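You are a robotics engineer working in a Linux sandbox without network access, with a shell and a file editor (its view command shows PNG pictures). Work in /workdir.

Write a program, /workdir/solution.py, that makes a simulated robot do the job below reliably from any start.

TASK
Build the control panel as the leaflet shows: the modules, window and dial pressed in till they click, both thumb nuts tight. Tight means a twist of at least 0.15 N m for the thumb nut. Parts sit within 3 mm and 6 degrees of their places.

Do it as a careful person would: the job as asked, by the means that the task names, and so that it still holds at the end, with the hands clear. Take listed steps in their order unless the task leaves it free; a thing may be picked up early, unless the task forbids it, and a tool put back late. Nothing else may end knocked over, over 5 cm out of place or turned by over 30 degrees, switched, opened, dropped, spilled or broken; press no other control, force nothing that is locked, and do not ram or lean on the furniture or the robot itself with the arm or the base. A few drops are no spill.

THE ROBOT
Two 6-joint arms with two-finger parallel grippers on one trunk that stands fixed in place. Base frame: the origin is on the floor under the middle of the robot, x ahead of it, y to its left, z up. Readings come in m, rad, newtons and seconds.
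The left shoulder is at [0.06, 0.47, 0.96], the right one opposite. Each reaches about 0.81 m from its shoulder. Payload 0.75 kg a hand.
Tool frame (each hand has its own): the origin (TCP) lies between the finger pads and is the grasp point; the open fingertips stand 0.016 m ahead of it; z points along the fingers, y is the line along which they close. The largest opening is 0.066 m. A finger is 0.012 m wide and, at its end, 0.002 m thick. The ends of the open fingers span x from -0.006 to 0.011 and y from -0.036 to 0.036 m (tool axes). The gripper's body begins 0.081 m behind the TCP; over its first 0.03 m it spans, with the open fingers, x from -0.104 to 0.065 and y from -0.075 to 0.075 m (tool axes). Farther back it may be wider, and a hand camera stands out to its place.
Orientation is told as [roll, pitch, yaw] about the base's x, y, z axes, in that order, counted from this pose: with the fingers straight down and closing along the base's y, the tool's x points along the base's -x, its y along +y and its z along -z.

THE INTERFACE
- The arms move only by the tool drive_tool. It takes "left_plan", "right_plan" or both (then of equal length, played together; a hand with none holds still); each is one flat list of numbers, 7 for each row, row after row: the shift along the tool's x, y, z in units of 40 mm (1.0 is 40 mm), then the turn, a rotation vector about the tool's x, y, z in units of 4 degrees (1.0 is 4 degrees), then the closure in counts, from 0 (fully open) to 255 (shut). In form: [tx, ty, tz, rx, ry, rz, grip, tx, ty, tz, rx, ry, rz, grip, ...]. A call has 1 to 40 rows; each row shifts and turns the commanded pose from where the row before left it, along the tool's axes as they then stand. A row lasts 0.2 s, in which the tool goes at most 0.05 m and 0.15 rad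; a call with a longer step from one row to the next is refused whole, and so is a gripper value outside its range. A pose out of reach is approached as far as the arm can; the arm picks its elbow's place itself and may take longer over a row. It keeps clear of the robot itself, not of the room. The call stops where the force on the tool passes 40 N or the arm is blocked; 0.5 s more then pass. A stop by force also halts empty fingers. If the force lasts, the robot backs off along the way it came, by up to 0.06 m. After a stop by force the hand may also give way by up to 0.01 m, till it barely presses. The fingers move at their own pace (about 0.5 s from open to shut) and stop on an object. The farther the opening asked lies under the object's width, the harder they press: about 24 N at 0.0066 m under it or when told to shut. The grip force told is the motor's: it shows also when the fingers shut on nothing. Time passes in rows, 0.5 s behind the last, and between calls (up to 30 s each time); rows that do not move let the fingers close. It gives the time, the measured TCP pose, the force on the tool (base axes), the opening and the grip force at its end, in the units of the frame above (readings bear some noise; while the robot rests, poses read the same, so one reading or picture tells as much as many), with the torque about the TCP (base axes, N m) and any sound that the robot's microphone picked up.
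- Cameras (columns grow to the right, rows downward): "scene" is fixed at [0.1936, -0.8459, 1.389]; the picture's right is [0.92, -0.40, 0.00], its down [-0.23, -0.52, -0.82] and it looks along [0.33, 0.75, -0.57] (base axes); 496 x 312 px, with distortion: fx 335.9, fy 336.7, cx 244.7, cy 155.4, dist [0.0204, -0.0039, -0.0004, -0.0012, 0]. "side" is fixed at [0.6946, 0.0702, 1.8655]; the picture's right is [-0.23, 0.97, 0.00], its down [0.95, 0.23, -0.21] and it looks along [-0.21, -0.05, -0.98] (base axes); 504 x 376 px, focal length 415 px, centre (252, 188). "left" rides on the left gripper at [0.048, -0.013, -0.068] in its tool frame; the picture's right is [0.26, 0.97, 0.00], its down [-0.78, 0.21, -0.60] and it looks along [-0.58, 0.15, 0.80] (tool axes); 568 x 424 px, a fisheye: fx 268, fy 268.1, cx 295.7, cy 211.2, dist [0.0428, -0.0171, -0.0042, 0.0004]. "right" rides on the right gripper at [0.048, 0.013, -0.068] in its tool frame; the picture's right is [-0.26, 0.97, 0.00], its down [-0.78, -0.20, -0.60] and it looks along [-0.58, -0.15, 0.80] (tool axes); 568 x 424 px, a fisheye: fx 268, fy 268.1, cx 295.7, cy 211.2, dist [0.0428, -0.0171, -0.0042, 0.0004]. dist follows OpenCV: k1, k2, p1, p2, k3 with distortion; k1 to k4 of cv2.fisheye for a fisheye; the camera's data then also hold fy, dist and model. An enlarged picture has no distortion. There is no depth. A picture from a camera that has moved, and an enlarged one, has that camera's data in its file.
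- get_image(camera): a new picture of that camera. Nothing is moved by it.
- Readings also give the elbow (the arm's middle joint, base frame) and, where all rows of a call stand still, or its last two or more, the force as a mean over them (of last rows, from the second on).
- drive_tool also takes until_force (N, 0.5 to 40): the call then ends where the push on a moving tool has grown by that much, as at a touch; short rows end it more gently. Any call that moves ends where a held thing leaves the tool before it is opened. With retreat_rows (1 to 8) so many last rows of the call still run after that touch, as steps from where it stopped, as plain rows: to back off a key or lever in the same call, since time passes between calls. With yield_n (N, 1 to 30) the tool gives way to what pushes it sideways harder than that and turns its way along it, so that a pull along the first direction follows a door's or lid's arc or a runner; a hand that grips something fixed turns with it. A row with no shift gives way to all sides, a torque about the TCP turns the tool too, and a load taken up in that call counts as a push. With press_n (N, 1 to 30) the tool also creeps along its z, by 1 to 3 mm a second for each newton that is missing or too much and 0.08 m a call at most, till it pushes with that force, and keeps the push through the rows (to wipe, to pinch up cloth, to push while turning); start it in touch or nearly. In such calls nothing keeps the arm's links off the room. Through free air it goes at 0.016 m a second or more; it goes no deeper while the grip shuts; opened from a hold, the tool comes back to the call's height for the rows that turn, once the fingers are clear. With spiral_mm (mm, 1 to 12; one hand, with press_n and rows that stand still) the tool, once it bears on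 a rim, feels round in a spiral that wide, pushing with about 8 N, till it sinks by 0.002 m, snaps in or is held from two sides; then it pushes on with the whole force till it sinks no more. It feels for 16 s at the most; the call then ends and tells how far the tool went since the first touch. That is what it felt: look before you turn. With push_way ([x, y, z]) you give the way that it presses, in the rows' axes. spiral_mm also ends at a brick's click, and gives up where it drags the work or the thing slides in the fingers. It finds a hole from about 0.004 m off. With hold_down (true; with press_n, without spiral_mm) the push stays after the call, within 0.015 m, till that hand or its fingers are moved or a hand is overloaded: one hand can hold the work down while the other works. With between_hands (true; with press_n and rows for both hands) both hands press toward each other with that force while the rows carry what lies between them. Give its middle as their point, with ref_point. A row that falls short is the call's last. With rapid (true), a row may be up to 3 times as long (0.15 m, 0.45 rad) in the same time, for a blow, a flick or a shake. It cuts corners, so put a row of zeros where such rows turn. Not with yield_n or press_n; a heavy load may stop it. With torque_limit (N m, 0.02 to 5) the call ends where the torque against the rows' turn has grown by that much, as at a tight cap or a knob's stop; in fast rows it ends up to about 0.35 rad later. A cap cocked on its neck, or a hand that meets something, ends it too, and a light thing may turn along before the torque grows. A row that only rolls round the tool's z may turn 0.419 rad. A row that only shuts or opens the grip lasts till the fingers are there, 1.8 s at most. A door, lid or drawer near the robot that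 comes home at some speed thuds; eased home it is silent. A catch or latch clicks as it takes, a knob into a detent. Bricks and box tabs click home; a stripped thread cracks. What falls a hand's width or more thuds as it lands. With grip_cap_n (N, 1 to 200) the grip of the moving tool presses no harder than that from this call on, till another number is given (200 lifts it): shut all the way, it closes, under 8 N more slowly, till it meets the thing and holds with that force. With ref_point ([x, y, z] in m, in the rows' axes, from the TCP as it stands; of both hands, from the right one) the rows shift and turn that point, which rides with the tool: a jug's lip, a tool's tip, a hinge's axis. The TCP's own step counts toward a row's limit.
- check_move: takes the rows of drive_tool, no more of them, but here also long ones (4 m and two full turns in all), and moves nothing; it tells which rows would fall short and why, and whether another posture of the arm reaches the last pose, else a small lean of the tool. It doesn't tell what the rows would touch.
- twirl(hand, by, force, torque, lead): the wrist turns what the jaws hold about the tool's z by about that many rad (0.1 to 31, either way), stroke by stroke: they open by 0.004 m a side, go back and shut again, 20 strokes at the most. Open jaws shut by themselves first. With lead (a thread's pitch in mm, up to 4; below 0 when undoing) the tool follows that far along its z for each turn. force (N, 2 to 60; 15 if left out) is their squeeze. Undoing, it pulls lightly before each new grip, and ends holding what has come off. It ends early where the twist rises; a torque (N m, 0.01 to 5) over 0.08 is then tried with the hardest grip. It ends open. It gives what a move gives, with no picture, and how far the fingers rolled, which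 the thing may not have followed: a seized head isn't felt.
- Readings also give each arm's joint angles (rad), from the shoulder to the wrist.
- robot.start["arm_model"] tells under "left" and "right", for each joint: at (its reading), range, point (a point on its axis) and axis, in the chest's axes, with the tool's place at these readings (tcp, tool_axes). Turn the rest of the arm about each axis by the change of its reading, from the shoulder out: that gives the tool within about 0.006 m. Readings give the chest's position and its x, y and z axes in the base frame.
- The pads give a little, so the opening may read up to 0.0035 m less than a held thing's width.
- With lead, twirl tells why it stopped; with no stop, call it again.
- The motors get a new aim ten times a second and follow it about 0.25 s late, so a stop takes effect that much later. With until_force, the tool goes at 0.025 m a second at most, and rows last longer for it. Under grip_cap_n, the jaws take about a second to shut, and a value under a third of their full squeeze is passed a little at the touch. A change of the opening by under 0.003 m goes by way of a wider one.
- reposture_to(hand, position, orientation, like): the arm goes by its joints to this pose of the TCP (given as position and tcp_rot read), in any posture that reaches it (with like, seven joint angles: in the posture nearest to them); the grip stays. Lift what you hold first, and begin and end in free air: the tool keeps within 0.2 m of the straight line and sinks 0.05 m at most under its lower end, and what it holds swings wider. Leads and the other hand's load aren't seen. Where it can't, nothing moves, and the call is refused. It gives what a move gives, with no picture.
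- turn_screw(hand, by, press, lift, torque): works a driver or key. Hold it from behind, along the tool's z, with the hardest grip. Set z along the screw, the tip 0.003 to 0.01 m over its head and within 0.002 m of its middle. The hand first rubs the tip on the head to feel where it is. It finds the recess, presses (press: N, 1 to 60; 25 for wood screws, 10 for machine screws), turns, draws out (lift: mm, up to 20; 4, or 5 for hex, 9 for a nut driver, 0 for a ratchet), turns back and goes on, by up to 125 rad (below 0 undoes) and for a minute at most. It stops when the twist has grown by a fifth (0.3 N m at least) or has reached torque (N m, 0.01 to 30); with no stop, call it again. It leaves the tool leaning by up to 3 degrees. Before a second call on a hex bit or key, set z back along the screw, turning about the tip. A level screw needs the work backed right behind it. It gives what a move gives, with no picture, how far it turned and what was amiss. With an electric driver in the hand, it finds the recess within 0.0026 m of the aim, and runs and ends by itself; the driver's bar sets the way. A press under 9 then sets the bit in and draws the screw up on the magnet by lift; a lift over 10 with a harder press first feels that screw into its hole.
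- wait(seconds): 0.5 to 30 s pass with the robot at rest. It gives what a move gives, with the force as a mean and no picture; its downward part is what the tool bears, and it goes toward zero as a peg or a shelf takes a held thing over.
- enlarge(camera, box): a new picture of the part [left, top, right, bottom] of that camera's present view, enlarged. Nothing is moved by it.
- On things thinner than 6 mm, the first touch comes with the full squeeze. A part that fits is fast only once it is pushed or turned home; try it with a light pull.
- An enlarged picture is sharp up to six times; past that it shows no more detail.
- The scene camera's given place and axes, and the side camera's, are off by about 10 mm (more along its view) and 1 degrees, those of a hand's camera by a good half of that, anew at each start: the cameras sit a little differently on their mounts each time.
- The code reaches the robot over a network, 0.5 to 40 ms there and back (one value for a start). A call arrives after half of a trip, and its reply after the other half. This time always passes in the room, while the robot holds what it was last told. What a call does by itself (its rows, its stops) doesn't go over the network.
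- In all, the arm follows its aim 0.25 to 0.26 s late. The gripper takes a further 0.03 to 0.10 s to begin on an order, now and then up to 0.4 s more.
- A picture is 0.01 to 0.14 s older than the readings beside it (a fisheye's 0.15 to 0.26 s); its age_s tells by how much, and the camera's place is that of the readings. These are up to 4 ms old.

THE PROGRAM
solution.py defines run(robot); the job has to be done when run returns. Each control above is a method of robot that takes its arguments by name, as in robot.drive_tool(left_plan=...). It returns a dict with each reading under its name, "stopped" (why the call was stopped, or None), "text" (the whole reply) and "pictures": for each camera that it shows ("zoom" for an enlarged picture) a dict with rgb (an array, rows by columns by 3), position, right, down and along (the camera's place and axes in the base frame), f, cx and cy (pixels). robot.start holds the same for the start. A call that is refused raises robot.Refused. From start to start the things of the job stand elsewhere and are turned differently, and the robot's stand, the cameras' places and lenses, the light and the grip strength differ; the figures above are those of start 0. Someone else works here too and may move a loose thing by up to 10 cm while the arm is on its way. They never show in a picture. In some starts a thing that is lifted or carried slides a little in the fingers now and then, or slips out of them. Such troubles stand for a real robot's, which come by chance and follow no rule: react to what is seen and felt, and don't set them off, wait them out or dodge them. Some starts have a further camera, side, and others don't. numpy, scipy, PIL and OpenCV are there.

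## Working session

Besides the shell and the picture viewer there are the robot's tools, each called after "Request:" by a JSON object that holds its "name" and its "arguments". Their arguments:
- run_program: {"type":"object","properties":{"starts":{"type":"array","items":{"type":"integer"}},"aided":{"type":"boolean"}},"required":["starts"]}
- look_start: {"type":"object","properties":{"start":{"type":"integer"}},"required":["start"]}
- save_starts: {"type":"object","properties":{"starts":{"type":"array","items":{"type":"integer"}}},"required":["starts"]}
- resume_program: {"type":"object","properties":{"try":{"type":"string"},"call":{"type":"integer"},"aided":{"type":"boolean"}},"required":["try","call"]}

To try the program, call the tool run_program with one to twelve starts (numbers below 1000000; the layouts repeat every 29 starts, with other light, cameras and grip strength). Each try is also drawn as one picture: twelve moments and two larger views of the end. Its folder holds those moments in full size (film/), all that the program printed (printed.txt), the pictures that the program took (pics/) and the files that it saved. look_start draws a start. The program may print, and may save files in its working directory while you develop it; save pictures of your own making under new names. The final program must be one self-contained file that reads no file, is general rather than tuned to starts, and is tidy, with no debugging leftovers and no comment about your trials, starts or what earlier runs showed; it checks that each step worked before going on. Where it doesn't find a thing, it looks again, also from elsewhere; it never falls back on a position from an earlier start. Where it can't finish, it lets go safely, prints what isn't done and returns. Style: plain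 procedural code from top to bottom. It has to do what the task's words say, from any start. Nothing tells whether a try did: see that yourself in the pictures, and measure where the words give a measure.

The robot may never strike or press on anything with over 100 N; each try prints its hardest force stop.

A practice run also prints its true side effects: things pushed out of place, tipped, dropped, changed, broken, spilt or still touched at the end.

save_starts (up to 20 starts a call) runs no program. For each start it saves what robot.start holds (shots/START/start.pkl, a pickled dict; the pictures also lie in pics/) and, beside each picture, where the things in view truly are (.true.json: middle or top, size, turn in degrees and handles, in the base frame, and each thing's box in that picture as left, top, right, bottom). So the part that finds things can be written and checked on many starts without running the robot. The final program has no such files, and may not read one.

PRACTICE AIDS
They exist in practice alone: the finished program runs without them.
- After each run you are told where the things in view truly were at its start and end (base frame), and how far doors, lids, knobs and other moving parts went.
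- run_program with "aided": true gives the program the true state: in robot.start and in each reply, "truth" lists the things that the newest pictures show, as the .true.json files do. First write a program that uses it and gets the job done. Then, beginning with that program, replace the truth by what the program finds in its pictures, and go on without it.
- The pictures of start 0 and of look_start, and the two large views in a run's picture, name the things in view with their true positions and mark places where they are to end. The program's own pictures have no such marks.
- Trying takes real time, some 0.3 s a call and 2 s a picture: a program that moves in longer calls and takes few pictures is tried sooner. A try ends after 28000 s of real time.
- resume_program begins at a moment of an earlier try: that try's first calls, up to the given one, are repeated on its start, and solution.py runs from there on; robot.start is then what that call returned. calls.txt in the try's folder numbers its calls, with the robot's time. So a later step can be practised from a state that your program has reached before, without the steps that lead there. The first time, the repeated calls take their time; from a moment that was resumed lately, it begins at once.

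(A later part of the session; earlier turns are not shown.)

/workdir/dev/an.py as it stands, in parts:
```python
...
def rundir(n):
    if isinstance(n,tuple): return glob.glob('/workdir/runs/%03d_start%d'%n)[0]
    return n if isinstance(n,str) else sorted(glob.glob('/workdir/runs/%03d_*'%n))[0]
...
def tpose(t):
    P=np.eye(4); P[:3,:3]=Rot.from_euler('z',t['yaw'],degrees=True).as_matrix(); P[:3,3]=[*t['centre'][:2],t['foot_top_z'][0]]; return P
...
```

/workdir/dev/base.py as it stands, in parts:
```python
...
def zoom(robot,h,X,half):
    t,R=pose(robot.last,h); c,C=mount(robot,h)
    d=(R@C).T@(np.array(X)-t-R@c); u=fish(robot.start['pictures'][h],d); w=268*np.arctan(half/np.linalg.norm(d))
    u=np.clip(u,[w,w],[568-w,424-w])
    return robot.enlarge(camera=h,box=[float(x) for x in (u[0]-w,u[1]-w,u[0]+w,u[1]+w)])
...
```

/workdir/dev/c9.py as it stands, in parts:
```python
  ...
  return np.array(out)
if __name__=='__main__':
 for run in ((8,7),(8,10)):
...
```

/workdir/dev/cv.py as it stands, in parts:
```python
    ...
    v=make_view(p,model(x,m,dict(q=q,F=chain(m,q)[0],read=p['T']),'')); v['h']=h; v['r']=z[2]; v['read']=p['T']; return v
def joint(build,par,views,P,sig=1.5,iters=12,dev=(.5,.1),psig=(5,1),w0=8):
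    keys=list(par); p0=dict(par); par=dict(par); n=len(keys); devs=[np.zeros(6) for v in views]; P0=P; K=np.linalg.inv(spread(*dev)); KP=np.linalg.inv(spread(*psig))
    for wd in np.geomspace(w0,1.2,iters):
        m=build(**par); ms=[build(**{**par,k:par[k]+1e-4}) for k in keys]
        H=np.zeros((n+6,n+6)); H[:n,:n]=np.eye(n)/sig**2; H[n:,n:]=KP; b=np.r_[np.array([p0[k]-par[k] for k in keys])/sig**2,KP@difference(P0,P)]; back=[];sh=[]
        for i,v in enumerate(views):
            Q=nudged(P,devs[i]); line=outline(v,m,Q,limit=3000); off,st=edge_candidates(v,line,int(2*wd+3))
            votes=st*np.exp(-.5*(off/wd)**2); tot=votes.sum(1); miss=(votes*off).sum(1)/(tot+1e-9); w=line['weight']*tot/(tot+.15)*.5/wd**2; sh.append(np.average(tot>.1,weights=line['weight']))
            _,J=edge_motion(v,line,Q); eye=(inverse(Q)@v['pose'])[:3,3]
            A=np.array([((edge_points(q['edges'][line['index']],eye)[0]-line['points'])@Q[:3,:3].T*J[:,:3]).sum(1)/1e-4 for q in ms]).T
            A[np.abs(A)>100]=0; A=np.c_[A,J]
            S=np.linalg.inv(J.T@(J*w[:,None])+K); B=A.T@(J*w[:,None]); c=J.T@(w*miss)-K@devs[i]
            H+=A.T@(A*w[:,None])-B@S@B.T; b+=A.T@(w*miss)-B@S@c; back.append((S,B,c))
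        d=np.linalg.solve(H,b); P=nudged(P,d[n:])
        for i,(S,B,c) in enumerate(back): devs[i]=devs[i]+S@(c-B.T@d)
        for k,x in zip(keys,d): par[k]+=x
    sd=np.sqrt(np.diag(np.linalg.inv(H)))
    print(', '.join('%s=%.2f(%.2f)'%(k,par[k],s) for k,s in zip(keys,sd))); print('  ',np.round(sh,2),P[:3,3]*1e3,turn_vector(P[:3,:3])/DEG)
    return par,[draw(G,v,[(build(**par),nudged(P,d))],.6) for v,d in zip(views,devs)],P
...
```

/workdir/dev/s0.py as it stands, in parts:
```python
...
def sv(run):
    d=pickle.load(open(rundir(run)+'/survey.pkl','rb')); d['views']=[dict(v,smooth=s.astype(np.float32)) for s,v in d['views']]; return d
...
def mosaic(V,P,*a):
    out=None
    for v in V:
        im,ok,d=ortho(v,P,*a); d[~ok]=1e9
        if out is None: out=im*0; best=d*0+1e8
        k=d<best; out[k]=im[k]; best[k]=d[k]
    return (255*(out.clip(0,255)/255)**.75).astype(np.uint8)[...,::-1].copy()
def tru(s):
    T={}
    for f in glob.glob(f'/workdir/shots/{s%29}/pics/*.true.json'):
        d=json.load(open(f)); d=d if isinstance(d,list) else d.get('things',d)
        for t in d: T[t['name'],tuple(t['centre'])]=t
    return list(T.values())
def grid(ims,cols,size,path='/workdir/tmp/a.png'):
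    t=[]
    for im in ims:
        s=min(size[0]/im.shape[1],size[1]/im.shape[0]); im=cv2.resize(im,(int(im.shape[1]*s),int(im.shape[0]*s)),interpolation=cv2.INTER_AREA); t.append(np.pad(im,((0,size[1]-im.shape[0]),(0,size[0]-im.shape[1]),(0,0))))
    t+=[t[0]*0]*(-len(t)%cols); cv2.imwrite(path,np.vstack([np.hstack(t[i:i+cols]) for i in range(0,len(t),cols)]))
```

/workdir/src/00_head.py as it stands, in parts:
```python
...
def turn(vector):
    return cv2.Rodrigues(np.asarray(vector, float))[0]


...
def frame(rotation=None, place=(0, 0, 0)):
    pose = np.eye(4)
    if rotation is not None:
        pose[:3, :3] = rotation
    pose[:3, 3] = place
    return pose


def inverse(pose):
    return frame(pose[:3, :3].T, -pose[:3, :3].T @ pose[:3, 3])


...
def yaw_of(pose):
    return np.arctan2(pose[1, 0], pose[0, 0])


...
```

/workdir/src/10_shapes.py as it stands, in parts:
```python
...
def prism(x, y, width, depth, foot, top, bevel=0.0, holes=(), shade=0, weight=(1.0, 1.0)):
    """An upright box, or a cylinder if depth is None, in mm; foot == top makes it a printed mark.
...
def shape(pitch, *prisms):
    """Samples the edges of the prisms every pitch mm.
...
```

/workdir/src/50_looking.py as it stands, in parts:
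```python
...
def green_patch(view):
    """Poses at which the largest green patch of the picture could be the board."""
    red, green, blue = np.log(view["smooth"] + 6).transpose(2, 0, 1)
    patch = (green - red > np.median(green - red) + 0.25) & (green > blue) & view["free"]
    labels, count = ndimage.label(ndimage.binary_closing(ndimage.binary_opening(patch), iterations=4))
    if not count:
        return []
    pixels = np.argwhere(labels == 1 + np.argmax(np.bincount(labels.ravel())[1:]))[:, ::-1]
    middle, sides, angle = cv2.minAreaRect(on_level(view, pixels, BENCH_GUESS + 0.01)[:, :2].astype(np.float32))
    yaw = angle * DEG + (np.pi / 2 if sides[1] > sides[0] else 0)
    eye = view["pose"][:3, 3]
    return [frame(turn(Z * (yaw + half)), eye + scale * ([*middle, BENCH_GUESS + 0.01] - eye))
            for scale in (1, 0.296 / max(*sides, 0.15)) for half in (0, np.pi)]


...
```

Request:
{"name": "run_program", "arguments": {"starts": [1,2,4,7,9,10,12,16,20,21,25,27]}}

```text
start 1: the program ran to its end; ended at 86 s after 61 calls; force stops 0; side effects: none; picture: runs/015_start1/film.png
truly, at the start (base frame, m): panel housing middle [0.584, -0.002, 0.771], turned 89.0 degrees; circuit board middle [0.422, -0.03, 0.767], turned -90.0 degrees; grey push button middle [0.61, 0.194, 0.764], turned 119.0 degrees; grey push button middle [0.369, 0.274, 0.764], turned -46.0 degrees; grey push button middle [0.417, 0.253, 0.764], turned 50.0 degrees; grey push button middle [0.674, 0.267, 0.764], turned -35.0 degrees; green push button middle [0.667, 0.33, 0.764], turned -112.0 degrees; red push button middle [0.339, 0.113, 0.764], turned -12.0 degrees; light ring middle [0.618, 0.306, 0.754], turned -3.0 degrees; fascia middle [0.595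, -0.362, 0.755], turned -90.0 degrees; display module middle [0.588, 0.398, 0.758], turned 94.0 degrees; selector switch middle [0.474, 0.47, 0.758], turned -33.0 degrees; relay middle [0.497, 0.1, 0.757], turned -96.0 degrees; relay middle [0.398, 0.404, 0.757], turned -155.0 degrees; coding plug middle [0.487, 0.141, 0.757], turned 66.0 degrees; buzzer middle [0.475, 0.403, 0.756], turned -10.0 degrees
truly, at the end (base frame, m): panel housing middle [0.584, -0.002, 0.771], turned 89.0 degrees; circuit board middle [0.422, -0.03, 0.767], turned -90.0 degrees; grey push button middle [0.61, 0.194, 0.764], turned 119.0 degrees; grey push button middle [0.369, 0.274, 0.764], turned -46.0 degrees; grey push button middle [0.417, 0.253, 0.764], turned 50.0 degrees; grey push button middle [0.674, 0.267, 0.764], turned -35.0 degrees; green push button middle [0.667, 0.33, 0.764], turned -112.0 degrees; red push button middle [0.339, 0.113, 0.764], turned -12.0 degrees; light ring middle [0.618, 0.306, 0.754], turned -3.0 degrees; fascia middle [0.595, -0.362, 0.755], turned -90.0 degrees; display module middle [0.588, 0.398, 0.758], turned 94.0 degrees; selector switch middle [0.474, 0.47, 0.758], turned -33.0 degrees; relay middle [0.497, 0.1, 0.757], turned -96.0 degrees; relay middle [0.398, 0.404, 0.757], turned -155.0 degrees; coding plug middle [0.487, 0.141, 0.757], turned 66.0 degrees; buzzer middle [0.475, 0.403, 0.756], turned -10.0 degrees

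start 2: the program ran to its end; ended at 87 s after 61 calls; force stops 0; side effects: none; picture: runs/015_start2/film.png
truly, at the start (base frame, m): panel housing middle [0.557, -0.035, 0.771], turned -90.0 degrees; circuit board middle [0.427, 0.0, 0.767], turned 83.0 degrees; grey push button middle [0.563, 0.401, 0.764], turned -154.0 degrees; grey push button middle [0.569, 0.255, 0.764], turned 50.0 degrees; grey push button middle [0.352, 0.352, 0.764], turned 137.0 degrees; grey push button middle [0.423, 0.394, 0.764], turned 166.0 degrees; green push button middle [0.338, -0.016, 0.764], turned -42.0 degrees; red push button middle [0.623, 0.293, 0.764], turned -62.0 degrees; light ring middle [0.4, 0.447, 0.745], turned -97.0 degrees; fascia middle [0.633, -0.39, 0.761], turned 49.0 degrees; display module middle [0.379, 0.212, 0.758], turned 30.0 degrees; selector switch middle [0.555, 0.158, 0.767], turned 48.0 degrees; relay middle [0.493, 0.24, 0.757], turned 93.0 degrees; relay middle [0.516, 0.358, 0.757], turned 36.0 degrees; coding plug middle [0.615, 0.182, 0.757], turned 11.0 degrees; buzzer middle [0.502, 0.18, 0.756], turned -104.0 degrees
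truly, at the end (base frame, m): panel housing middle [0.557, -0.035, 0.771], turned -90.0 degrees; circuit board middle [0.427, 0.0, 0.767], turned 83.0 degrees; grey push button middle [0.563, 0.401, 0.764], turned -154.0 degrees; grey push button middle [0.569, 0.255, 0.764], turned 50.0 degrees; grey push button middle [0.352, 0.352, 0.764], turned 137.0 degrees; grey push button middle [0.423, 0.394, 0.764], turned 166.0 degrees; green push button middle [0.338, -0.016, 0.764], turned -42.0 degrees; red push button middle [0.623, 0.293, 0.764], turned -62.0 degrees; light ring middle [0.4, 0.447, 0.745], turned -97.0 degrees; fascia middle [0.633, -0.39, 0.761], turned 49.0 degrees; display module middle [0.379, 0.212, 0.758], turned 30.0 degrees; selector switch middle [0.555, 0.158, 0.767], turned 48.0 degrees; relay middle [0.493, 0.24, 0.757], turned 93.0 degrees; relay middle [0.516, 0.358, 0.757], turned 36.0 degrees; coding plug middle [0.615, 0.182, 0.757], turned 11.0 degrees; buzzer middle [0.502, 0.18, 0.756], turned -104.0 degrees

start 4: the program ran to its end; ended at 85 s after 61 calls; force stops 0; side effects: none; picture: runs/015_start4/film.png
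truly, at the start (base frame, m): panel housing middle [0.572, -0.025, 0.771], turned -92.0 degrees; circuit board middle [0.437, -0.016, 0.767], turned -92.0 degrees; grey push button middle [0.366, -0.008, 0.764], turned 170.0 degrees; grey push button middle [0.369, 0.042, 0.764], turned 118.0 degrees; grey push button middle [0.661, 0.294, 0.764], turned 94.0 degrees; grey push button middle [0.459, 0.244, 0.764], turned -112.0 degrees; green push button middle [0.634, 0.177, 0.764], turned -139.0 degrees; red push button middle [0.378, 0.291, 0.764], turned -97.0 degrees; light ring middle [0.451, 0.416, 0.754], turned 132.0 degrees; fascia middle [0.666, -0.37, 0.76], turned 167.0 degrees; display module middle [0.414, 0.215, 0.758], turned -92.0 degrees; selector switch middle [0.381, 0.37, 0.767], turned -102.0 degrees; relay middle [0.611, 0.322, 0.757], turned 55.0 degrees; relay middle [0.662, 0.263, 0.757], turned 167.0 degrees; coding plug middle [0.566, 0.369, 0.757], turned 104.0 degrees; buzzer middle [0.502, 0.417, 0.756], turned 74.0 degrees
truly, at the end (base frame, m): panel housing middle [0.572, -0.025, 0.771], turned -92.0 degrees; circuit board middle [0.437, -0.016, 0.767], turned -92.0 degrees; grey push button middle [0.366, -0.008, 0.764], turned 170.0 degrees; grey push button middle [0.369, 0.042, 0.764], turned 118.0 degrees; grey push button middle [0.661, 0.294, 0.764], turned 94.0 degrees; grey push button middle [0.459, 0.244, 0.764], turned -112.0 degrees; green push button middle [0.634, 0.177, 0.764], turned -139.0 degrees; red push button middle [0.378, 0.291, 0.764], turned -97.0 degrees; light ring middle [0.451, 0.416, 0.754], turned 132.0 degrees; fascia middle [0.666, -0.37, 0.76], turned 167.0 degrees; display module middle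 [0.414, 0.215, 0.758], turned -92.0 degrees; selector switch middle [0.381, 0.37, 0.767], turned -102.0 degrees; relay middle [0.611, 0.322, 0.757], turned 55.0 degrees; relay middle [0.662, 0.263, 0.757], turned 167.0 degrees; coding plug middle [0.566, 0.369, 0.757], turned 104.0 degrees; buzzer middle [0.502, 0.417, 0.756], turned 74.0 degrees

start 7: the program ran to its end; ended at 87 s after 61 calls; force stops 0; side effects: none; picture: runs/015_start7/film.png
truly, at the start (base frame, m): panel housing middle [0.541, -0.021, 0.771], turned -88.0 degrees; circuit board middle [0.406, -0.021, 0.767], turned -88.0 degrees; grey push button middle [0.627, 0.084, 0.764], turned -5.0 degrees; grey push button middle [0.501, 0.161, 0.764], turned -111.0 degrees; grey push button middle [0.542, 0.251, 0.764], turned -116.0 degrees; grey push button middle [0.353, 0.199, 0.764], turned -160.0 degrees; green push button middle [0.392, 0.15, 0.764], turned -98.0 degrees; red push button middle [0.483, 0.42, 0.764], turned -137.0 degrees; light ring middle [0.334, 0.294, 0.754], turned 94.0 degrees; fascia middle [0.514, -0.27, 0.764], turned 2.0 degrees; display module middle [0.442, 0.438, 0.756], turned 87.0 degrees; selector switch middle [0.627, 0.267, 0.767], turned -172.0 degrees; relay middle [0.376, 0.349, 0.757], turned 83.0 degrees; relay middle [0.453, 0.182, 0.757], turned 21.0 degrees; coding plug middle [0.629, 0.053, 0.757], turned 134.0 degrees; buzzer middle [0.56, 0.346, 0.756], turned -14.0 degrees
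truly, at the end (base frame, m): panel housing middle [0.541, -0.021, 0.771], turned -88.0 degrees; circuit board middle [0.406, -0.021, 0.767], turned -88.0 degrees; grey push button middle [0.627, 0.084, 0.764], turned -5.0 degrees; grey push button middle [0.501, 0.161, 0.764], turned -111.0 degrees; grey push button middle [0.542, 0.251, 0.764], turned -116.0 degrees; grey push button middle [0.353, 0.199, 0.764], turned -160.0 degrees; green push button middle [0.392, 0.15, 0.764], turned -98.0 degrees; red push button middle [0.483, 0.42, 0.764], turned -137.0 degrees; light ring middle [0.334, 0.294, 0.754], turned 94.0 degrees; fascia middle [0.514, -0.27, 0.764], turned 2.0 degrees; display module middle [0.442, 0.438, 0.756], turned 87.0 degrees; selector switch middle [0.627, 0.267, 0.767], turned -172.0 degrees; relay middle [0.376, 0.349, 0.757], turned 83.0 degrees; relay middle [0.453, 0.182, 0.757], turned 21.0 degrees; coding plug middle [0.629, 0.053, 0.757], turned 134.0 degrees; buzzer middle [0.56, 0.346, 0.756], turned -14.0 degrees

start 9: the program crashed; ended at 9 s after 10 calls; force stops 0; side effects: none; picture: runs/015_start9/film.png
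truly, at the start (base frame, m): panel housing middle [0.507, -0.035, 0.771], turned -90.0 degrees; circuit board middle [0.364, -0.091, 0.767], turned 83.0 degrees; grey push button middle [0.592, -0.051, 0.764], turned -96.0 degrees; grey push button middle [0.599, 0.313, 0.764], turned 13.0 degrees; grey push button middle [0.369, 0.317, 0.764], turned 82.0 degrees; grey push button middle [0.292, 0.377, 0.764], turned -69.0 degrees; green push button middle [0.312, 0.241, 0.764], turned 69.0 degrees; red push button middle [0.59, 0.054, 0.764], turned -20.0 degrees; light ring middle [0.432, 0.286, 0.754], turned 118.0 degrees; fascia middle [0.614, -0.324, 0.76], turned -169.0 degrees; display module middle [0.373, 0.191, 0.758], turned -74.0 degrees; selector switch middle [0.515, 0.437, 0.762], turned 60.0 degrees; relay middle [0.585, 0.214, 0.757], turned 51.0 degrees; relay middle [0.31, 0.286, 0.757], turned -88.0 degrees; coding plug middle [0.567, 0.257, 0.757], turned 52.0 degrees; buzzer middle [0.598, 0.256, 0.756], turned -93.0 degrees
truly, at the end (base frame, m): panel housing middle [0.507, -0.035, 0.771], turned -90.0 degrees; circuit board middle [0.364, -0.091, 0.767], turned 83.0 degrees; grey push button middle [0.592, -0.051, 0.764], turned -96.0 degrees; grey push button middle [0.599, 0.313, 0.764], turned 13.0 degrees; grey push button middle [0.369, 0.317, 0.764], turned 82.0 degrees; grey push button middle [0.292, 0.377, 0.764], turned -69.0 degrees; green push button middle [0.312, 0.241, 0.764], turned 69.0 degrees; red push button middle [0.59, 0.054, 0.764], turned -20.0 degrees; light ring middle [0.432, 0.286, 0.754], turned 118.0 degrees; fascia middle [0.614, -0.324, 0.76], turned -169.0 degrees; display module middle [0.373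, 0.191, 0.758], turned -74.0 degrees; selector switch middle [0.515, 0.437, 0.762], turned 60.0 degrees; relay middle [0.585, 0.214, 0.757], turned 51.0 degrees; relay middle [0.31, 0.286, 0.757], turned -88.0 degrees; coding plug middle [0.567, 0.257, 0.757], turned 52.0 degrees; buzzer middle [0.598, 0.256, 0.756], turned -93.0 degrees
Traceback (most recent call last):
  File "solution.py", line 701, in run
    board=calibrate_arms(arms)
  File "solution.py", line 660, in calibrate_arms
    expected = find_board(arm)
  File "solution.py", line 651, in find_board
    raise RuntimeError("the circuit board isn't found")
RuntimeError: the circuit board isn't found

start 10: the program ran to its end; ended at 83 s after 61 calls; force stops 0; side effects: none; picture: runs/015_start10/film.png
truly, at the start (base frame, m): panel housing middle [0.557, -0.035, 0.771], turned -90.0 degrees; circuit board middle [0.422, -0.03, 0.767], turned -90.0 degrees; grey push button middle [0.47, 0.32, 0.764], turned 127.0 degrees; grey push button middle [0.638, 0.109, 0.764], turned -119.0 degrees; grey push button middle [0.666, 0.276, 0.764], turned 16.0 degrees; grey push button middle [0.348, 0.286, 0.764], turned 142.0 degrees; green push button middle [0.466, 0.367, 0.764], turned 11.0 degrees; red push button middle [0.524, 0.33, 0.764], turned 89.0 degrees; light ring middle [0.472, 0.428, 0.75], turned 174.0 degrees; fascia middle [0.522, -0.283, 0.764], turned 0.0 degrees; display module middle [0.403, 0.176, 0.758], turned 119.0 degrees; selector switch middle [0.627, 0.34, 0.767], turned 8.0 degrees; relay middle [0.559, 0.4, 0.757], turned -167.0 degrees; relay middle [0.651, 0.204, 0.757], turned 58.0 degrees; coding plug middle [0.366, 0.345, 0.757], turned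 77.0 degrees; buzzer middle [0.415, 0.429, 0.747], turned 0.0 degrees
truly, at the end (base frame, m): panel housing middle [0.557, -0.035, 0.771], turned -90.0 degrees; circuit board middle [0.422, -0.03, 0.767], turned -90.0 degrees; grey push button middle [0.47, 0.32, 0.764], turned 127.0 degrees; grey push button middle [0.638, 0.109, 0.764], turned -119.0 degrees; grey push button middle [0.666, 0.276, 0.764], turned 16.0 degrees; grey push button middle [0.348, 0.286, 0.764], turned 142.0 degrees; green push button middle [0.466, 0.367, 0.764], turned 11.0 degrees; red push button middle [0.524, 0.33, 0.764], turned 89.0 degrees; light ring middle [0.472, 0.428, 0.75], turned 174.0 degrees; fascia middle [0.522, -0.283, 0.764], turned 0.0 degrees; display module middle [0.403, 0.176, 0.758], turned 119.0 degrees; selector switch middle [0.627, 0.34, 0.767], turned 8.0 degrees; relay middle [0.559, 0.4, 0.757], turned -167.0 degrees; relay middle [0.651, 0.204, 0.757], turned 58.0 degrees; coding plug middle [0.366, 0.345, 0.757], turned 77.0 degrees; buzzer middle [0.415, 0.429, 0.747], turned 0.0 degrees

start 12: the program ran to its end; ended at 87 s after 61 calls; force stops 0; side effects: none; picture: runs/015_start12/film.png
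truly, at the start (base frame, m): panel housing middle [0.537, -0.176, 0.771], turned -86.0 degrees; circuit board middle [0.402, -0.18, 0.767], turned -86.0 degrees; grey push button middle [0.333, -0.213, 0.764], turned -37.0 degrees; grey push button middle [0.338, 0.107, 0.764], turned -14.0 degrees; grey push button middle [0.317, 0.006, 0.764], turned -122.0 degrees; grey push button middle [0.562, 0.202, 0.764], turned 89.0 degrees; green push button middle [0.446, 0.137, 0.764], turned -133.0 degrees; red push button middle [0.568, 0.158, 0.764], turned -77.0 degrees; light ring middle [0.469, 0.262, 0.754], turned 32.0 degrees; fascia middle [0.658, -0.573, 0.758], turned 101.0 degrees; display module middle [0.592, 0.061, 0.758], turned 107.0 degrees; selector switch middle [0.406, 0.218, 0.767], turned -163.0 degrees; relay middle [0.323, 0.06, 0.757], turned 5.0 degrees; relay middle [0.523, 0.149, 0.757], turned 139.0 degrees; coding plug middle [0.483, 0.167, 0.757], turned 75.0 degrees; buzzer middle [0.326, -0.076, 0.756], turned 6.0 degrees
truly, at the end (base frame, m): panel housing middle [0.537, -0.176, 0.771], turned -86.0 degrees; circuit board middle [0.402, -0.18, 0.767], turned -86.0 degrees; grey push button middle [0.333, -0.213, 0.764], turned -37.0 degrees; grey push button middle [0.338, 0.107, 0.764], turned -14.0 degrees; grey push button middle [0.317, 0.006, 0.764], turned -122.0 degrees; grey push button middle [0.562, 0.202, 0.764], turned 89.0 degrees; green push button middle [0.446, 0.137, 0.764], turned -133.0 degrees; red push button middle [0.568, 0.158, 0.764], turned -77.0 degrees; light ring middle [0.469, 0.262, 0.754], turned 32.0 degrees; fascia middle [0.658, -0.573, 0.758], turned 101.0 degrees; display module middle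 [0.592, 0.061, 0.758], turned 107.0 degrees; selector switch middle [0.406, 0.218, 0.767], turned -163.0 degrees; relay middle [0.323, 0.06, 0.757], turned 5.0 degrees; relay middle [0.523, 0.149, 0.757], turned 139.0 degrees; coding plug middle [0.483, 0.167, 0.757], turned 75.0 degrees; buzzer middle [0.326, -0.076, 0.756], turned 6.0 degrees

start 16: the program ran to its end; ended at 86 s after 61 calls; force stops 0; side effects: none; picture: runs/015_start16/film.png
truly, at the start (base frame, m): panel housing middle [0.525, -0.011, 0.771], turned -93.0 degrees; circuit board middle [0.373, -0.065, 0.767], turned -93.0 degrees; grey push button middle [0.619, 0.025, 0.764], turned 128.0 degrees; grey push button middle [0.422, 0.314, 0.764], turned 172.0 degrees; grey push button middle [0.612, 0.346, 0.764], turned -97.0 degrees; grey push button middle [0.427, 0.281, 0.764], turned 172.0 degrees; green push button middle [0.417, 0.393, 0.764], turned -40.0 degrees; red push button middle [0.63, 0.089, 0.764], turned 4.0 degrees; light ring middle [0.483, 0.398, 0.754], turned 45.0 degrees; fascia middle [0.632, -0.347, 0.763], turned -28.0 degrees; display module middle [0.404, 0.132, 0.758], turned -171.0 degrees; selector switch middle [0.351, 0.375, 0.767], turned -31.0 degrees; relay middle [0.403, 0.248, 0.757], turned -115.0 degrees; relay middle [0.326, 0.324, 0.757], turned 74.0 degrees; coding plug middle [0.386, 0.441, 0.757], turned 1.0 degrees; buzzer middle [0.638, 0.296, 0.756], turned 62.0 degrees
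truly, at the end (base frame, m): panel housing middle [0.525, -0.011, 0.771], turned -93.0 degrees; circuit board middle [0.373, -0.065, 0.767], turned -93.0 degrees; grey push button middle [0.619, 0.025, 0.764], turned 128.0 degrees; grey push button middle [0.422, 0.314, 0.764], turned 172.0 degrees; grey push button middle [0.612, 0.346, 0.764], turned -97.0 degrees; grey push button middle [0.427, 0.281, 0.764], turned 172.0 degrees; green push button middle [0.417, 0.393, 0.764], turned -40.0 degrees; red push button middle [0.63, 0.089, 0.764], turned 4.0 degrees; light ring middle [0.483, 0.398, 0.754], turned 45.0 degrees; fascia middle [0.632, -0.347, 0.763], turned -28.0 degrees; display module middle [0.404, 0.132, 0.758], turned -171.0 degrees; selector switch middle [0.351, 0.375, 0.767], turned -31.0 degrees; relay middle [0.403, 0.248, 0.757], turned -115.0 degrees; relay middle [0.326, 0.324, 0.757], turned 74.0 degrees; coding plug middle [0.386, 0.441, 0.757], turned 1.0 degrees; buzzer middle [0.638, 0.296, 0.756], turned 62.0 degrees

start 20: the program ran to its end; ended at 89 s after 61 calls; force stops 0; side effects: none; picture: runs/015_start20/film.png
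truly, at the start (base frame, m): panel housing middle [0.557, -0.035, 0.771], turned -90.0 degrees; circuit board middle [0.403, -0.097, 0.767], turned 101.0 degrees; grey push button middle [0.636, 0.338, 0.764], turned 68.0 degrees; grey push button middle [0.385, 0.407, 0.764], turned 92.0 degrees; grey push button middle [0.442, 0.142, 0.764], turned -130.0 degrees; grey push button middle [0.485, 0.408, 0.764], turned -57.0 degrees; green push button middle [0.551, 0.153, 0.764], turned -130.0 degrees; red push button middle [0.342, 0.193, 0.764], turned 41.0 degrees; light ring middle [0.571, 0.321, 0.754], turned 36.0 degrees; fascia middle [0.65, -0.433, 0.758], turned -76.0 degrees; display module middle [0.434, 0.218, 0.758], turned -166.0 degrees; selector switch middle [0.539, 0.43, 0.762], turned -84.0 degrees; relay middle [0.504, 0.22, 0.757], turned 112.0 degrees; relay middle [0.452, 0.262, 0.757], turned -2.0 degrees; coding plug middle [0.605, 0.264, 0.757], turned 158.0 degrees; buzzer middle [0.436, 0.294, 0.756], turned 120.0 degrees
truly, at the end (base frame, m): panel housing middle [0.557, -0.035, 0.771], turned -90.0 degrees; circuit board middle [0.403, -0.097, 0.767], turned 101.0 degrees; grey push button middle [0.636, 0.338, 0.764], turned 68.0 degrees; grey push button middle [0.385, 0.407, 0.764], turned 92.0 degrees; grey push button middle [0.442, 0.142, 0.764], turned -130.0 degrees; grey push button middle [0.485, 0.408, 0.764], turned -57.0 degrees; green push button middle [0.551, 0.153, 0.764], turned -130.0 degrees; red push button middle [0.342, 0.193, 0.764], turned 41.0 degrees; light ring middle [0.571, 0.321, 0.754], turned 36.0 degrees; fascia middle [0.65, -0.433, 0.758], turned -76.0 degrees; display module middle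 [0.434, 0.218, 0.758], turned -166.0 degrees; selector switch middle [0.539, 0.43, 0.762], turned -84.0 degrees; relay middle [0.504, 0.22, 0.757], turned 112.0 degrees; relay middle [0.452, 0.262, 0.757], turned -2.0 degrees; coding plug middle [0.605, 0.264, 0.757], turned 158.0 degrees; buzzer middle [0.436, 0.294, 0.756], turned 120.0 degrees

start 21: the program ran to its end; ended at 92 s after 67 calls; force stops 0; side effects: none; picture: runs/015_start21/film.png
truly, at the start (base frame, m): panel housing middle [0.514, -0.065, 0.771], turned -84.0 degrees; circuit board middle [0.324, -0.038, 0.767], turned 80.0 degrees; grey push button middle [0.51, 0.358, 0.764], turned -124.0 degrees; grey push button middle [0.575, 0.248, 0.764], turned 144.0 degrees; grey push button middle [0.359, 0.273, 0.764], turned -14.0 degrees; grey push button middle [0.478, 0.207, 0.764], turned 43.0 degrees; green push button middle [0.312, 0.327, 0.764], turned 110.0 degrees; red push button middle [0.336, 0.219, 0.764], turned -10.0 degrees; light ring middle [0.597, 0.298, 0.754], turned -180.0 degrees; fascia middle [0.445, -0.303, 0.764], turned 0.0 degrees; display module middle [0.306, 0.165, 0.758], turned 16.0 degrees; selector switch middle [0.322, 0.381, 0.767], turned -55.0 degrees; relay middle [0.377, 0.393, 0.757], turned -111.0 degrees; relay middle [0.452, 0.176, 0.757], turned -2.0 degrees; coding plug middle [0.417, 0.104, 0.757], turned 55.0 degrees; buzzer middle [0.457, 0.383, 0.756], turned -34.0 degrees
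truly, at the end (base frame, m): panel housing middle [0.514, -0.065, 0.771], turned -84.0 degrees; circuit board middle [0.324, -0.038, 0.767], turned 80.0 degrees; grey push button middle [0.51, 0.358, 0.764], turned -124.0 degrees; grey push button middle [0.575, 0.248, 0.764], turned 144.0 degrees; grey push button middle [0.359, 0.273, 0.764], turned -14.0 degrees; grey push button middle [0.478, 0.207, 0.764], turned 43.0 degrees; green push button middle [0.312, 0.327, 0.764], turned 110.0 degrees; red push button middle [0.336, 0.219, 0.764], turned -10.0 degrees; light ring middle [0.597, 0.298, 0.754], turned -180.0 degrees; fascia middle [0.445, -0.303, 0.764], turned 0.0 degrees; display module middle [0.306, 0.165, 0.758], turned 16.0 degrees; selector switch middle [0.322, 0.381, 0.767], turned -55.0 degrees; relay middle [0.377, 0.393, 0.757], turned -111.0 degrees; relay middle [0.452, 0.176, 0.757], turned -2.0 degrees; coding plug middle [0.417, 0.104, 0.757], turned 55.0 degrees; buzzer middle [0.457, 0.383, 0.756], turned -34.0 degrees

start 25: the program ran to its end; ended at 86 s after 61 calls; force stops 0; side effects: none; picture: runs/015_start25/film.png
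truly, at the start (base frame, m): panel housing middle [0.54, 0.017, 0.771], turned -86.0 degrees; circuit board middle [0.405, 0.013, 0.767], turned -86.0 degrees; grey push button middle [0.597, 0.262, 0.764], turned 166.0 degrees; grey push button middle [0.309, 0.165, 0.764], turned 151.0 degrees; grey push button middle [0.608, 0.179, 0.764], turned 130.0 degrees; grey push button middle [0.317, 0.341, 0.764], turned 163.0 degrees; green push button middle [0.62, 0.063, 0.764], turned -116.0 degrees; red push button middle [0.559, 0.196, 0.764], turned -146.0 degrees; light ring middle [0.443, 0.442, 0.754], turned 17.0 degrees; fascia middle [0.704, -0.33, 0.761], turned -136.0 degrees; display module middle [0.402, 0.384, 0.758], turned 10.0 degrees; selector switch middle [0.377, 0.311, 0.767], turned 12.0 degrees; relay middle [0.397, 0.213, 0.757], turned -161.0 degrees; relay middle [0.401, 0.48, 0.747], turned -1.0 degrees; coding plug middle [0.322, 0.203, 0.757], turned 177.0 degrees; buzzer middle [0.515, 0.362, 0.756], turned 12.0 degrees
truly, at the end (base frame, m): panel housing middle [0.54, 0.017, 0.771], turned -86.0 degrees; circuit board middle [0.405, 0.013, 0.767], turned -86.0 degrees; grey push button middle [0.597, 0.262, 0.764], turned 166.0 degrees; grey push button middle [0.309, 0.165, 0.764], turned 151.0 degrees; grey push button middle [0.608, 0.179, 0.764], turned 130.0 degrees; grey push button middle [0.317, 0.341, 0.764], turned 163.0 degrees; green push button middle [0.62, 0.063, 0.764], turned -116.0 degrees; red push button middle [0.559, 0.196, 0.764], turned -146.0 degrees; light ring middle [0.443, 0.442, 0.754], turned 17.0 degrees; fascia middle [0.704, -0.33, 0.761], turned -136.0 degrees; display module middle [0.402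, 0.384, 0.758], turned 10.0 degrees; selector switch middle [0.377, 0.311, 0.767], turned 12.0 degrees; relay middle [0.397, 0.213, 0.757], turned -161.0 degrees; relay middle [0.401, 0.48, 0.747], turned -1.0 degrees; coding plug middle [0.322, 0.203, 0.757], turned 177.0 degrees; buzzer middle [0.515, 0.362, 0.756], turned 12.0 degrees

start 27: the program ran to its end; ended at 87 s after 61 calls; force stops 0; side effects: none; picture: runs/015_start27/film.png
truly, at the start (base frame, m): panel housing middle [0.522, -0.017, 0.771], turned -90.0 degrees; circuit board middle [0.387, -0.013, 0.767], turned -90.0 degrees; grey push button middle [0.606, 0.072, 0.764], turned 55.0 degrees; grey push button middle [0.423, 0.187, 0.764], turned -88.0 degrees; grey push button middle [0.311, 0.248, 0.764], turned -118.0 degrees; grey push button middle [0.323, 0.394, 0.764], turned 151.0 degrees; green push button middle [0.382, 0.386, 0.764], turned 161.0 degrees; red push button middle [0.523, 0.292, 0.764], turned 127.0 degrees; light ring middle [0.44, 0.387, 0.754], turned -124.0 degrees; fascia middle [0.489, -0.265, 0.764], turned 0.0 degrees; display module middle [0.629, 0.29, 0.758], turned 131.0 degrees; selector switch middle [0.588, 0.382, 0.767], turned 104.0 degrees; relay middle [0.346, 0.294, 0.757], turned 135.0 degrees; relay middle [0.387, 0.439, 0.754], turned 134.0 degrees; coding plug middle [0.491, 0.396, 0.757], turned 77.0 degrees; buzzer middle [0.474, 0.239, 0.756], turned 2.0 degrees
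truly, at the end (base frame, m): panel housing middle [0.522, -0.017, 0.771], turned -90.0 degrees; circuit board middle [0.387, -0.013, 0.767], turned -90.0 degrees; grey push button middle [0.606, 0.072, 0.764], turned 55.0 degrees; grey push button middle [0.423, 0.187, 0.764], turned -88.0 degrees; grey push button middle [0.311, 0.248, 0.764], turned -118.0 degrees; grey push button middle [0.323, 0.394, 0.764], turned 151.0 degrees; green push button middle [0.382, 0.386, 0.764], turned 161.0 degrees; red push button middle [0.523, 0.292, 0.764], turned 127.0 degrees; light ring middle [0.44, 0.387, 0.754], turned -124.0 degrees; fascia middle [0.489, -0.265, 0.764], turned 0.0 degrees; display module middle [0.629, 0.29, 0.758], turned 131.0 degrees; selector switch middle [0.588, 0.382, 0.767], turned 104.0 degrees; relay middle [0.346, 0.294, 0.757], turned 135.0 degrees; relay middle [0.387, 0.439, 0.754], turned 134.0 degrees; coding plug middle [0.491, 0.396, 0.757], turned 77.0 degrees; buzzer middle [0.474, 0.239, 0.756], turned 2.0 degrees
```

```bash
cd /workdir/dev; for d in ../runs/015_*; do echo $d $(grep calib $d/notes.txt | awk '{if($4<f||NR==1)f=$4; if($5<b||NR==1)b=$5} END{print f,b}') $(tail -1 $d/notes.txt); done 2>/dev/null; python3 - <<'E'
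from s0 import *
ims=[cv2.imread(f) for f in sorted(glob.glob(rundir((15,9))+'/pics/*zoom.png'))[:4]]+[cv2.imread(f) for f in sorted(glob.glob(rundir((15,21))+'/pics/*zoom.png'))[:4]]
grid(ims,4,(330,300))
E
```

```text
../runs/015_start1 0.76 0.82 [419.4 -24.9 755.8 -0.2 0.3 -89. ] 7.34
../runs/015_start10 0.79 0.90 [423.6 -27. 758.6 0.2 -0.2 -88.9] 6.75
../runs/015_start12 0.89 0.86 [ 404.9 -179. 757.6 -0.1 0.2 -85.6] 6.84
../runs/015_start16 0.80 0.89 [379.4 -65.2 758.1 -2.4 -2.5 -93. ] 6.44
../runs/015_start2 0.88 0.91 [425.5 -3.4 758.7 0.1 -0.1 82.3] 7.19
../runs/015_start20 0.81 0.89 [400. -95.5 754.3 -1.9 2.9 101.3] 7.66
../runs/015_start21 0.77 0.87 [317.6 -39.8 758.9 -0. -0. 80.1] 7.38
../runs/015_start25 0.85 0.90 [402.7 9.1 758. 0.1 -0.1 -86.9] 6.35
../runs/015_start27 0.61 0.83 [387.6 -13.5 757.8 0.1 -0.1 -90.1] 7.22
../runs/015_start4 0.81 0.90 [431.6 -14.7 756.8 -0. 0.1 -91.1] 6.60
../runs/015_start7 0.85 0.90 [403.8 -14.8 756.1 -0.1 0.1 -86.7] 6.87
../runs/015_start9
```

View /workdir/tmp/a.png

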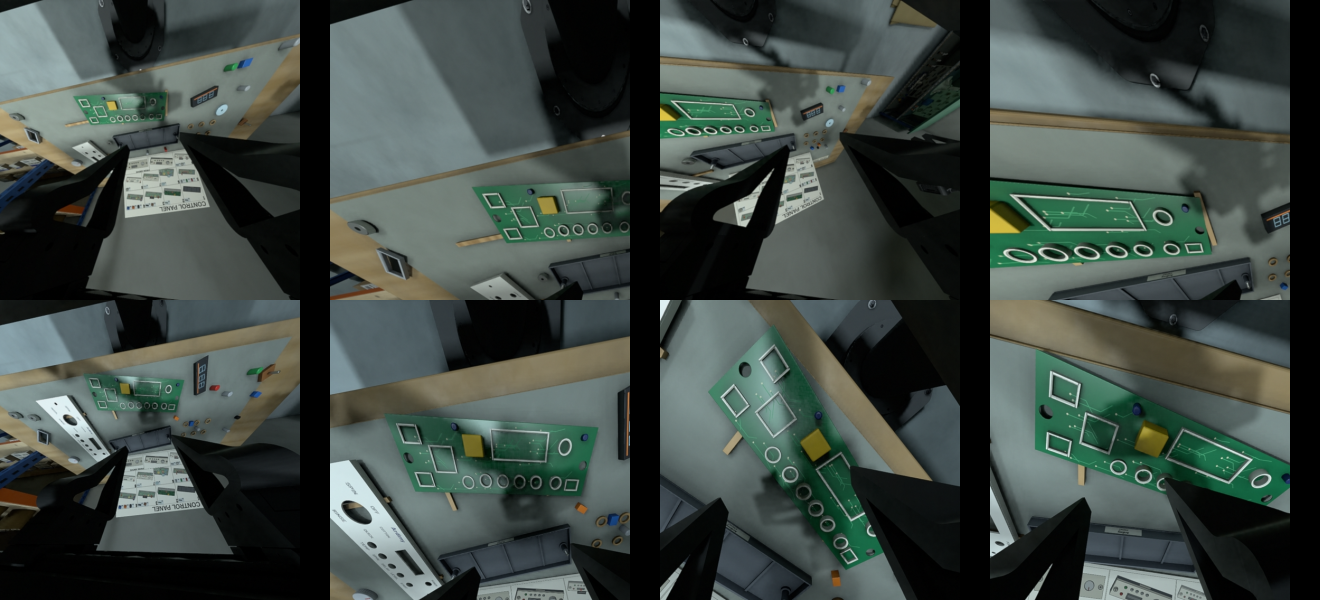

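```bash
cd /workdir/dev; python3 - <<'E'
p='../src/50_looking.py'; s=open(p).read()
s=s.replace('''    patch = (green - red > np.median(green - red) + 0.25) & (green > blue) & view["free"]''','''    lit = green > np.median(green)
    patch = (green - red > np.median((green - red)[lit]) + 0.2) & (green - blue > np.median((green - blue)[lit]) + 0.1)''')
open(p,'w').write(s)
s=open('cv.py').read(); open('s0.py','a').write(s[s.index('def joint'):]+'''
RUNS=[(14,0),(14,3)]+[(15,s) for s in (1,2,4,7,10,12,16,20,21,25,27)]
''')
E
cat > s1.py <<'E'
from s0 import *
def kit(w,f,rx,ry,px,py,od,idd,rh,b1,b2,by,bl,bw,f1,f2,fx,fl,lx,lw,ly):
    return shape(3,prism(0,(300+f)/2,w,300-f,-9,0,weight=(1,.3)),*[prism(rx+i*px,ry+j*py,od,None,0,rh,holes=[(rx+i*px,ry+j*py,idd,None)]) for i in (-1,0,1) for j in (-.5,.5)],
       *[prism(x,by,bw,bl,0,9) for x in (b1,b2)],*[prism(fx,y,fl,bw,0,9) for y in (f1,f2)],prism(lx,ly+1,lw,2,0,1,weight=(0,.3)))
par=dict(w=900,f=-228,rx=-260,ry=0,px=50,py=56,od=24,idd=16,rh=8,b1=-112,b2=68,by=-135,bl=80,bw=8,f1=-138,f2=60,fx=248,fl=110,lx=-30,lw=420,ly=116)
if __name__=='__main__':
  ims=[]
  for r in RUNS:
    if r[1] not in (1,2,4,12,16,20,21,25): continue
    d=sv(r); T={t['name']:t for t in tru(r[1])}; H=tpose(T['panel housing']); B=tpose(T['circuit board'])
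    if r[1]==1: H=frame(turn(-Z*np.pi/2),[.557,-.035,.749])
    Bm=frame(turn(Z*yaw_of(d['board'])),[*d['board'][:2,3],B[2,3]]); K=Bm@inverse(B)@H
    im=mosaic(d['views'],K,-.56,.6,-.29,.26,.0015)
    for p in kit(**par)['edges'][::2,:3]: cv2.circle(im,(int((p[0]+.56)/.0015),int((.26-p[1])/.0015)),0,(255,0,255))
    cv2.putText(im,str(r[1]),(4,20),0,.7,(0,255,255),2); ims.append(im)
  grid(ims,2,(774,367))
E
python3 s1.py
```

```text
(no output)
```

View /workdir/tmp/a.png

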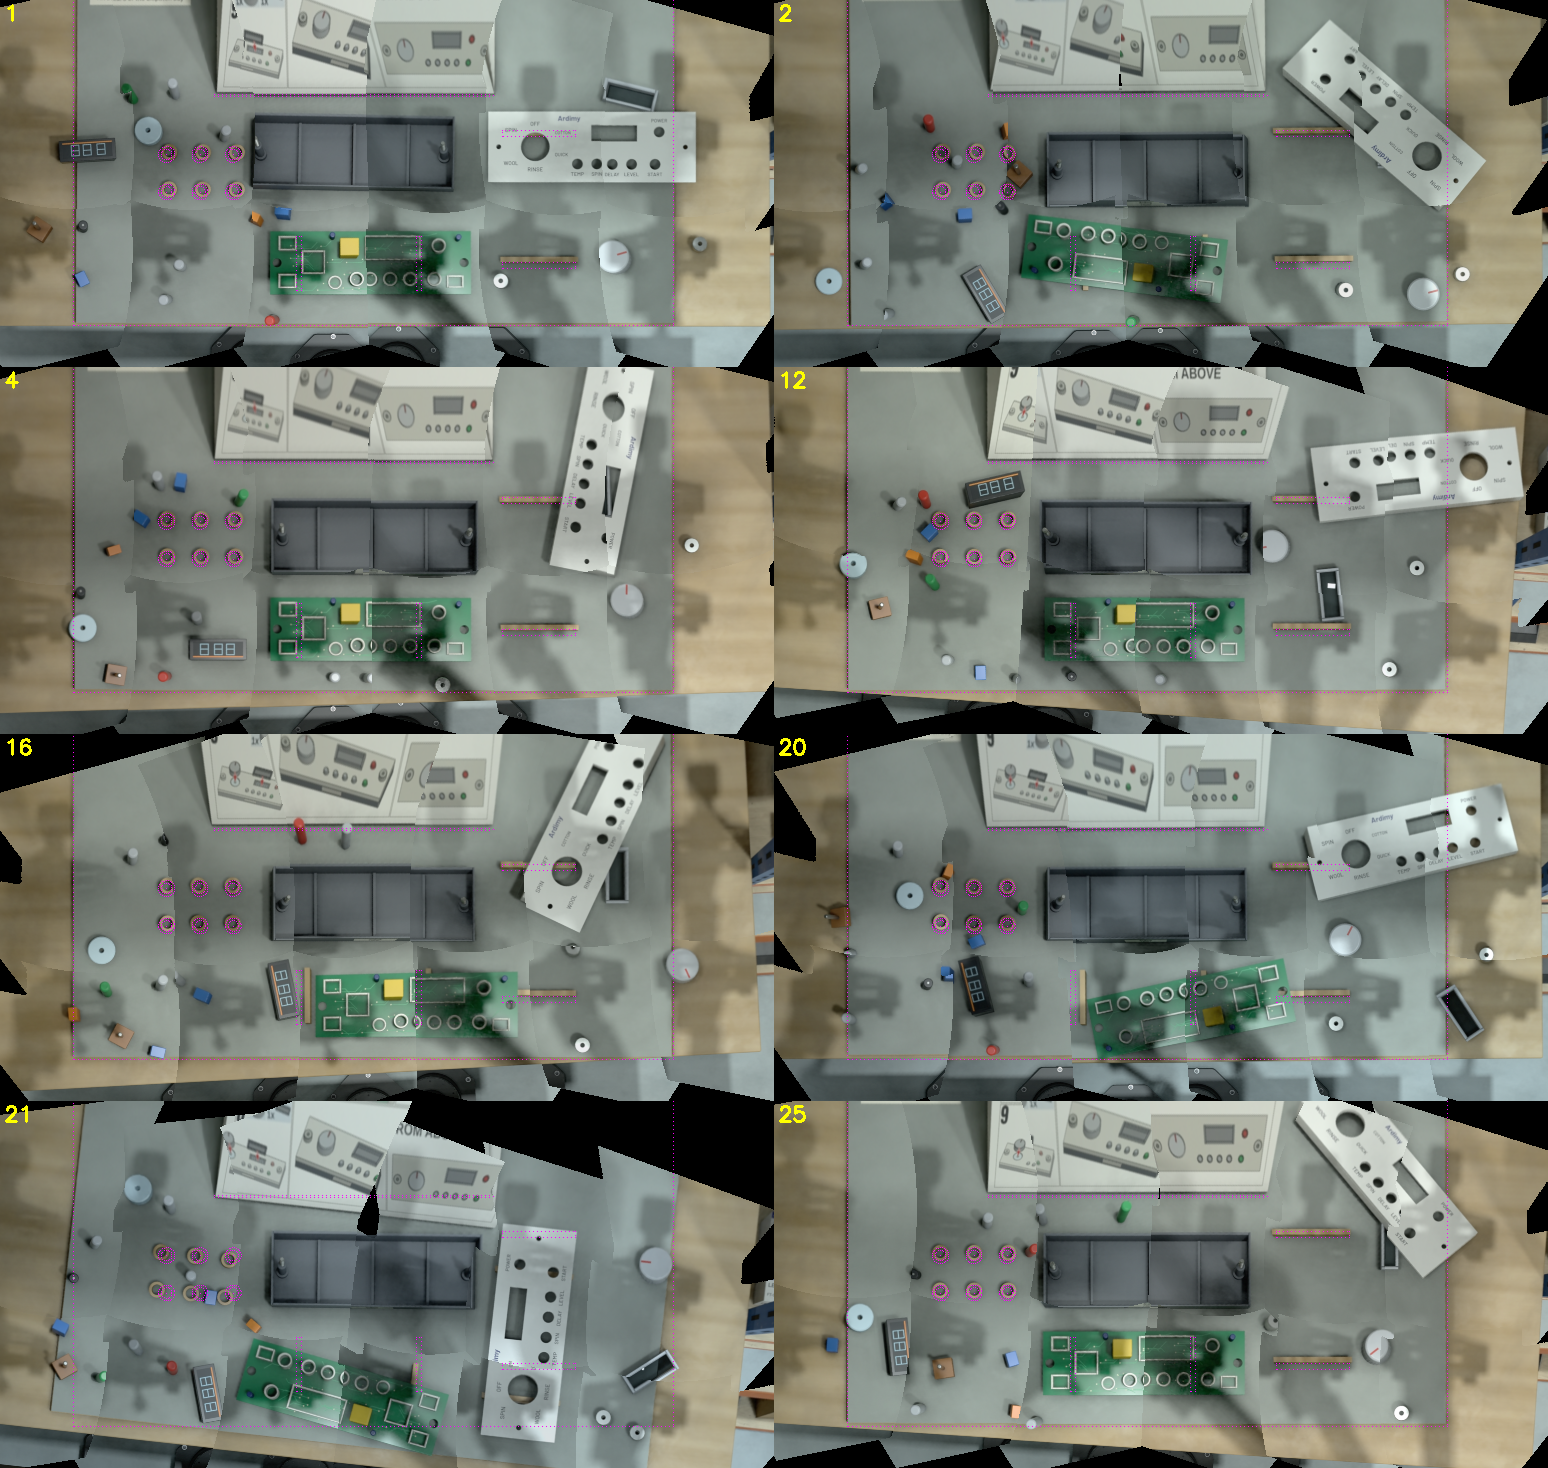

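```bash
cd /workdir/dev; cat > s2.py <<'E'
from s1 import *
par.update(b1=-100,b2=80,f1=-134,f2=62,ly=118)
def housing(L,D,H,rx,rw,rh,bd,bh,pd,ph,sd,w):
    P=[prism(0,0,L,D,0,H,0,[(0,0,L-2*w,D-2*w)],0)]
    P+=[prism(x,0,rw,92,3,rh,weight=(.5,.5)) for x in (-rx,0,rx)]
    for x in (-138,138): P+=[prism(x,0,bd,None,3,bh),prism(x,0,pd,None,bh,ph,1.2),prism(x,0,sd,None,ph,45,1)]
    return shape(1.5,*P,prism(0,0,L-2*w-.1,D-2*w-.1,0,3,weight=(.5,0)))
for r in ((15,16),(15,20),(15,12),(15,4)):
    d=sv(r); T={t['name']:t for t in tru(r[1])}; H=tpose(T['panel housing']); B=tpose(T['circuit board'])
    Bm=frame(turn(Z*yaw_of(d['board'])),[*d['board'][:2,3],B[2,3]]); K=Bm@inverse(B)@H
    joint(kit,par,d['views'],K,sig=2,dev=(1,.2),w0=4)
E
python3 s2.py | sed 's/([0-9.]*)//g'
```

```text
w=897.20, f=-226.35, rx=-260.81, ry=0.29, px=50.05, py=55.40, od=19.62, idd=18.93, rh=1.52, b1=-95.90, b2=83.49, by=-137.03, bl=80.52, bw=7.74, f1=-132.16, f2=58.10, fx=246.73, fl=113.33, lx=-30.00, lw=420.00, ly=120.61
   [0.72 0.96 0.99 0.92 0.97 0.89 0.72 0.66 0.83 0.79 0.9  0.96] [533.913 -10.342 750.548] [  0.33   -0.153 -92.927]
w=894.85, f=-230.60, rx=-260.64, ry=0.52, px=49.96, py=55.07, od=19.24, idd=18.99, rh=0.51, b1=-96.56, b2=80.94, by=-137.26, bl=78.63, bw=7.66, f1=-131.74, f2=57.28, fx=247.59, fl=111.16, lx=-30.00, lw=420.00, ly=116.67
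   [0.99 0.82 0.95 0.86 0.79 0.96 0.76 0.44 0.85 0.66 0.85 0.79] [555.828 -31.246 750.013] [  0.109  -0.27  -89.503]
w=897.74, f=-225.22, rx=-260.39, ry=0.81, px=49.78, py=55.80, od=19.52, idd=19.34, rh=4.53, b1=-97.53, b2=81.24, by=-136.00, bl=80.00, bw=7.68, f1=-131.34, f2=59.54, fx=247.70, fl=113.17, lx=-29.86, lw=419.93, ly=123.14
   [0.95 0.84 0.81 0.86 0.71 0.85 0.83 0.61 0.92 0.73 1.   0.66] [ 541.102 -172.402  747.279] [ -0.547   0.792 -85.509]
w=896.20, f=-228.12, rx=-259.38, ry=-1.48, px=49.93, py=55.57, od=19.57, idd=19.28, rh=1.81, b1=-100.13, b2=79.85, by=-137.95, bl=80.54, bw=7.69, f1=-133.79, f2=54.88, fx=247.53, fl=112.00, lx=-30.10, lw=419.99, ly=117.38
   [0.78 0.87 0.92 0.8  0.92 0.89 0.85 0.93 0.95 0.91 1.   0.89] [570.369 -21.107 748.432] [  0.389  -0.355 -91.076]
```

```bash
cd /workdir/dev; python3 - <<'E'
from s0 import *
fs=sorted(glob.glob(rundir((7,0))+'/pics/*zoom.png')); ims=[]
for f in fs:
    n=int(f.split('/')[-1][:3])
    if n in range(50,61) or n>100: continue
    im=(255*(cv2.imread(f)/255.)**.7).astype(np.uint8); cv2.putText(im,str(n),(4,60),0,2,(0,255,255),4); ims.append(im)
grid(ims,8,(170,170))
E
```

```text
(no output)
```

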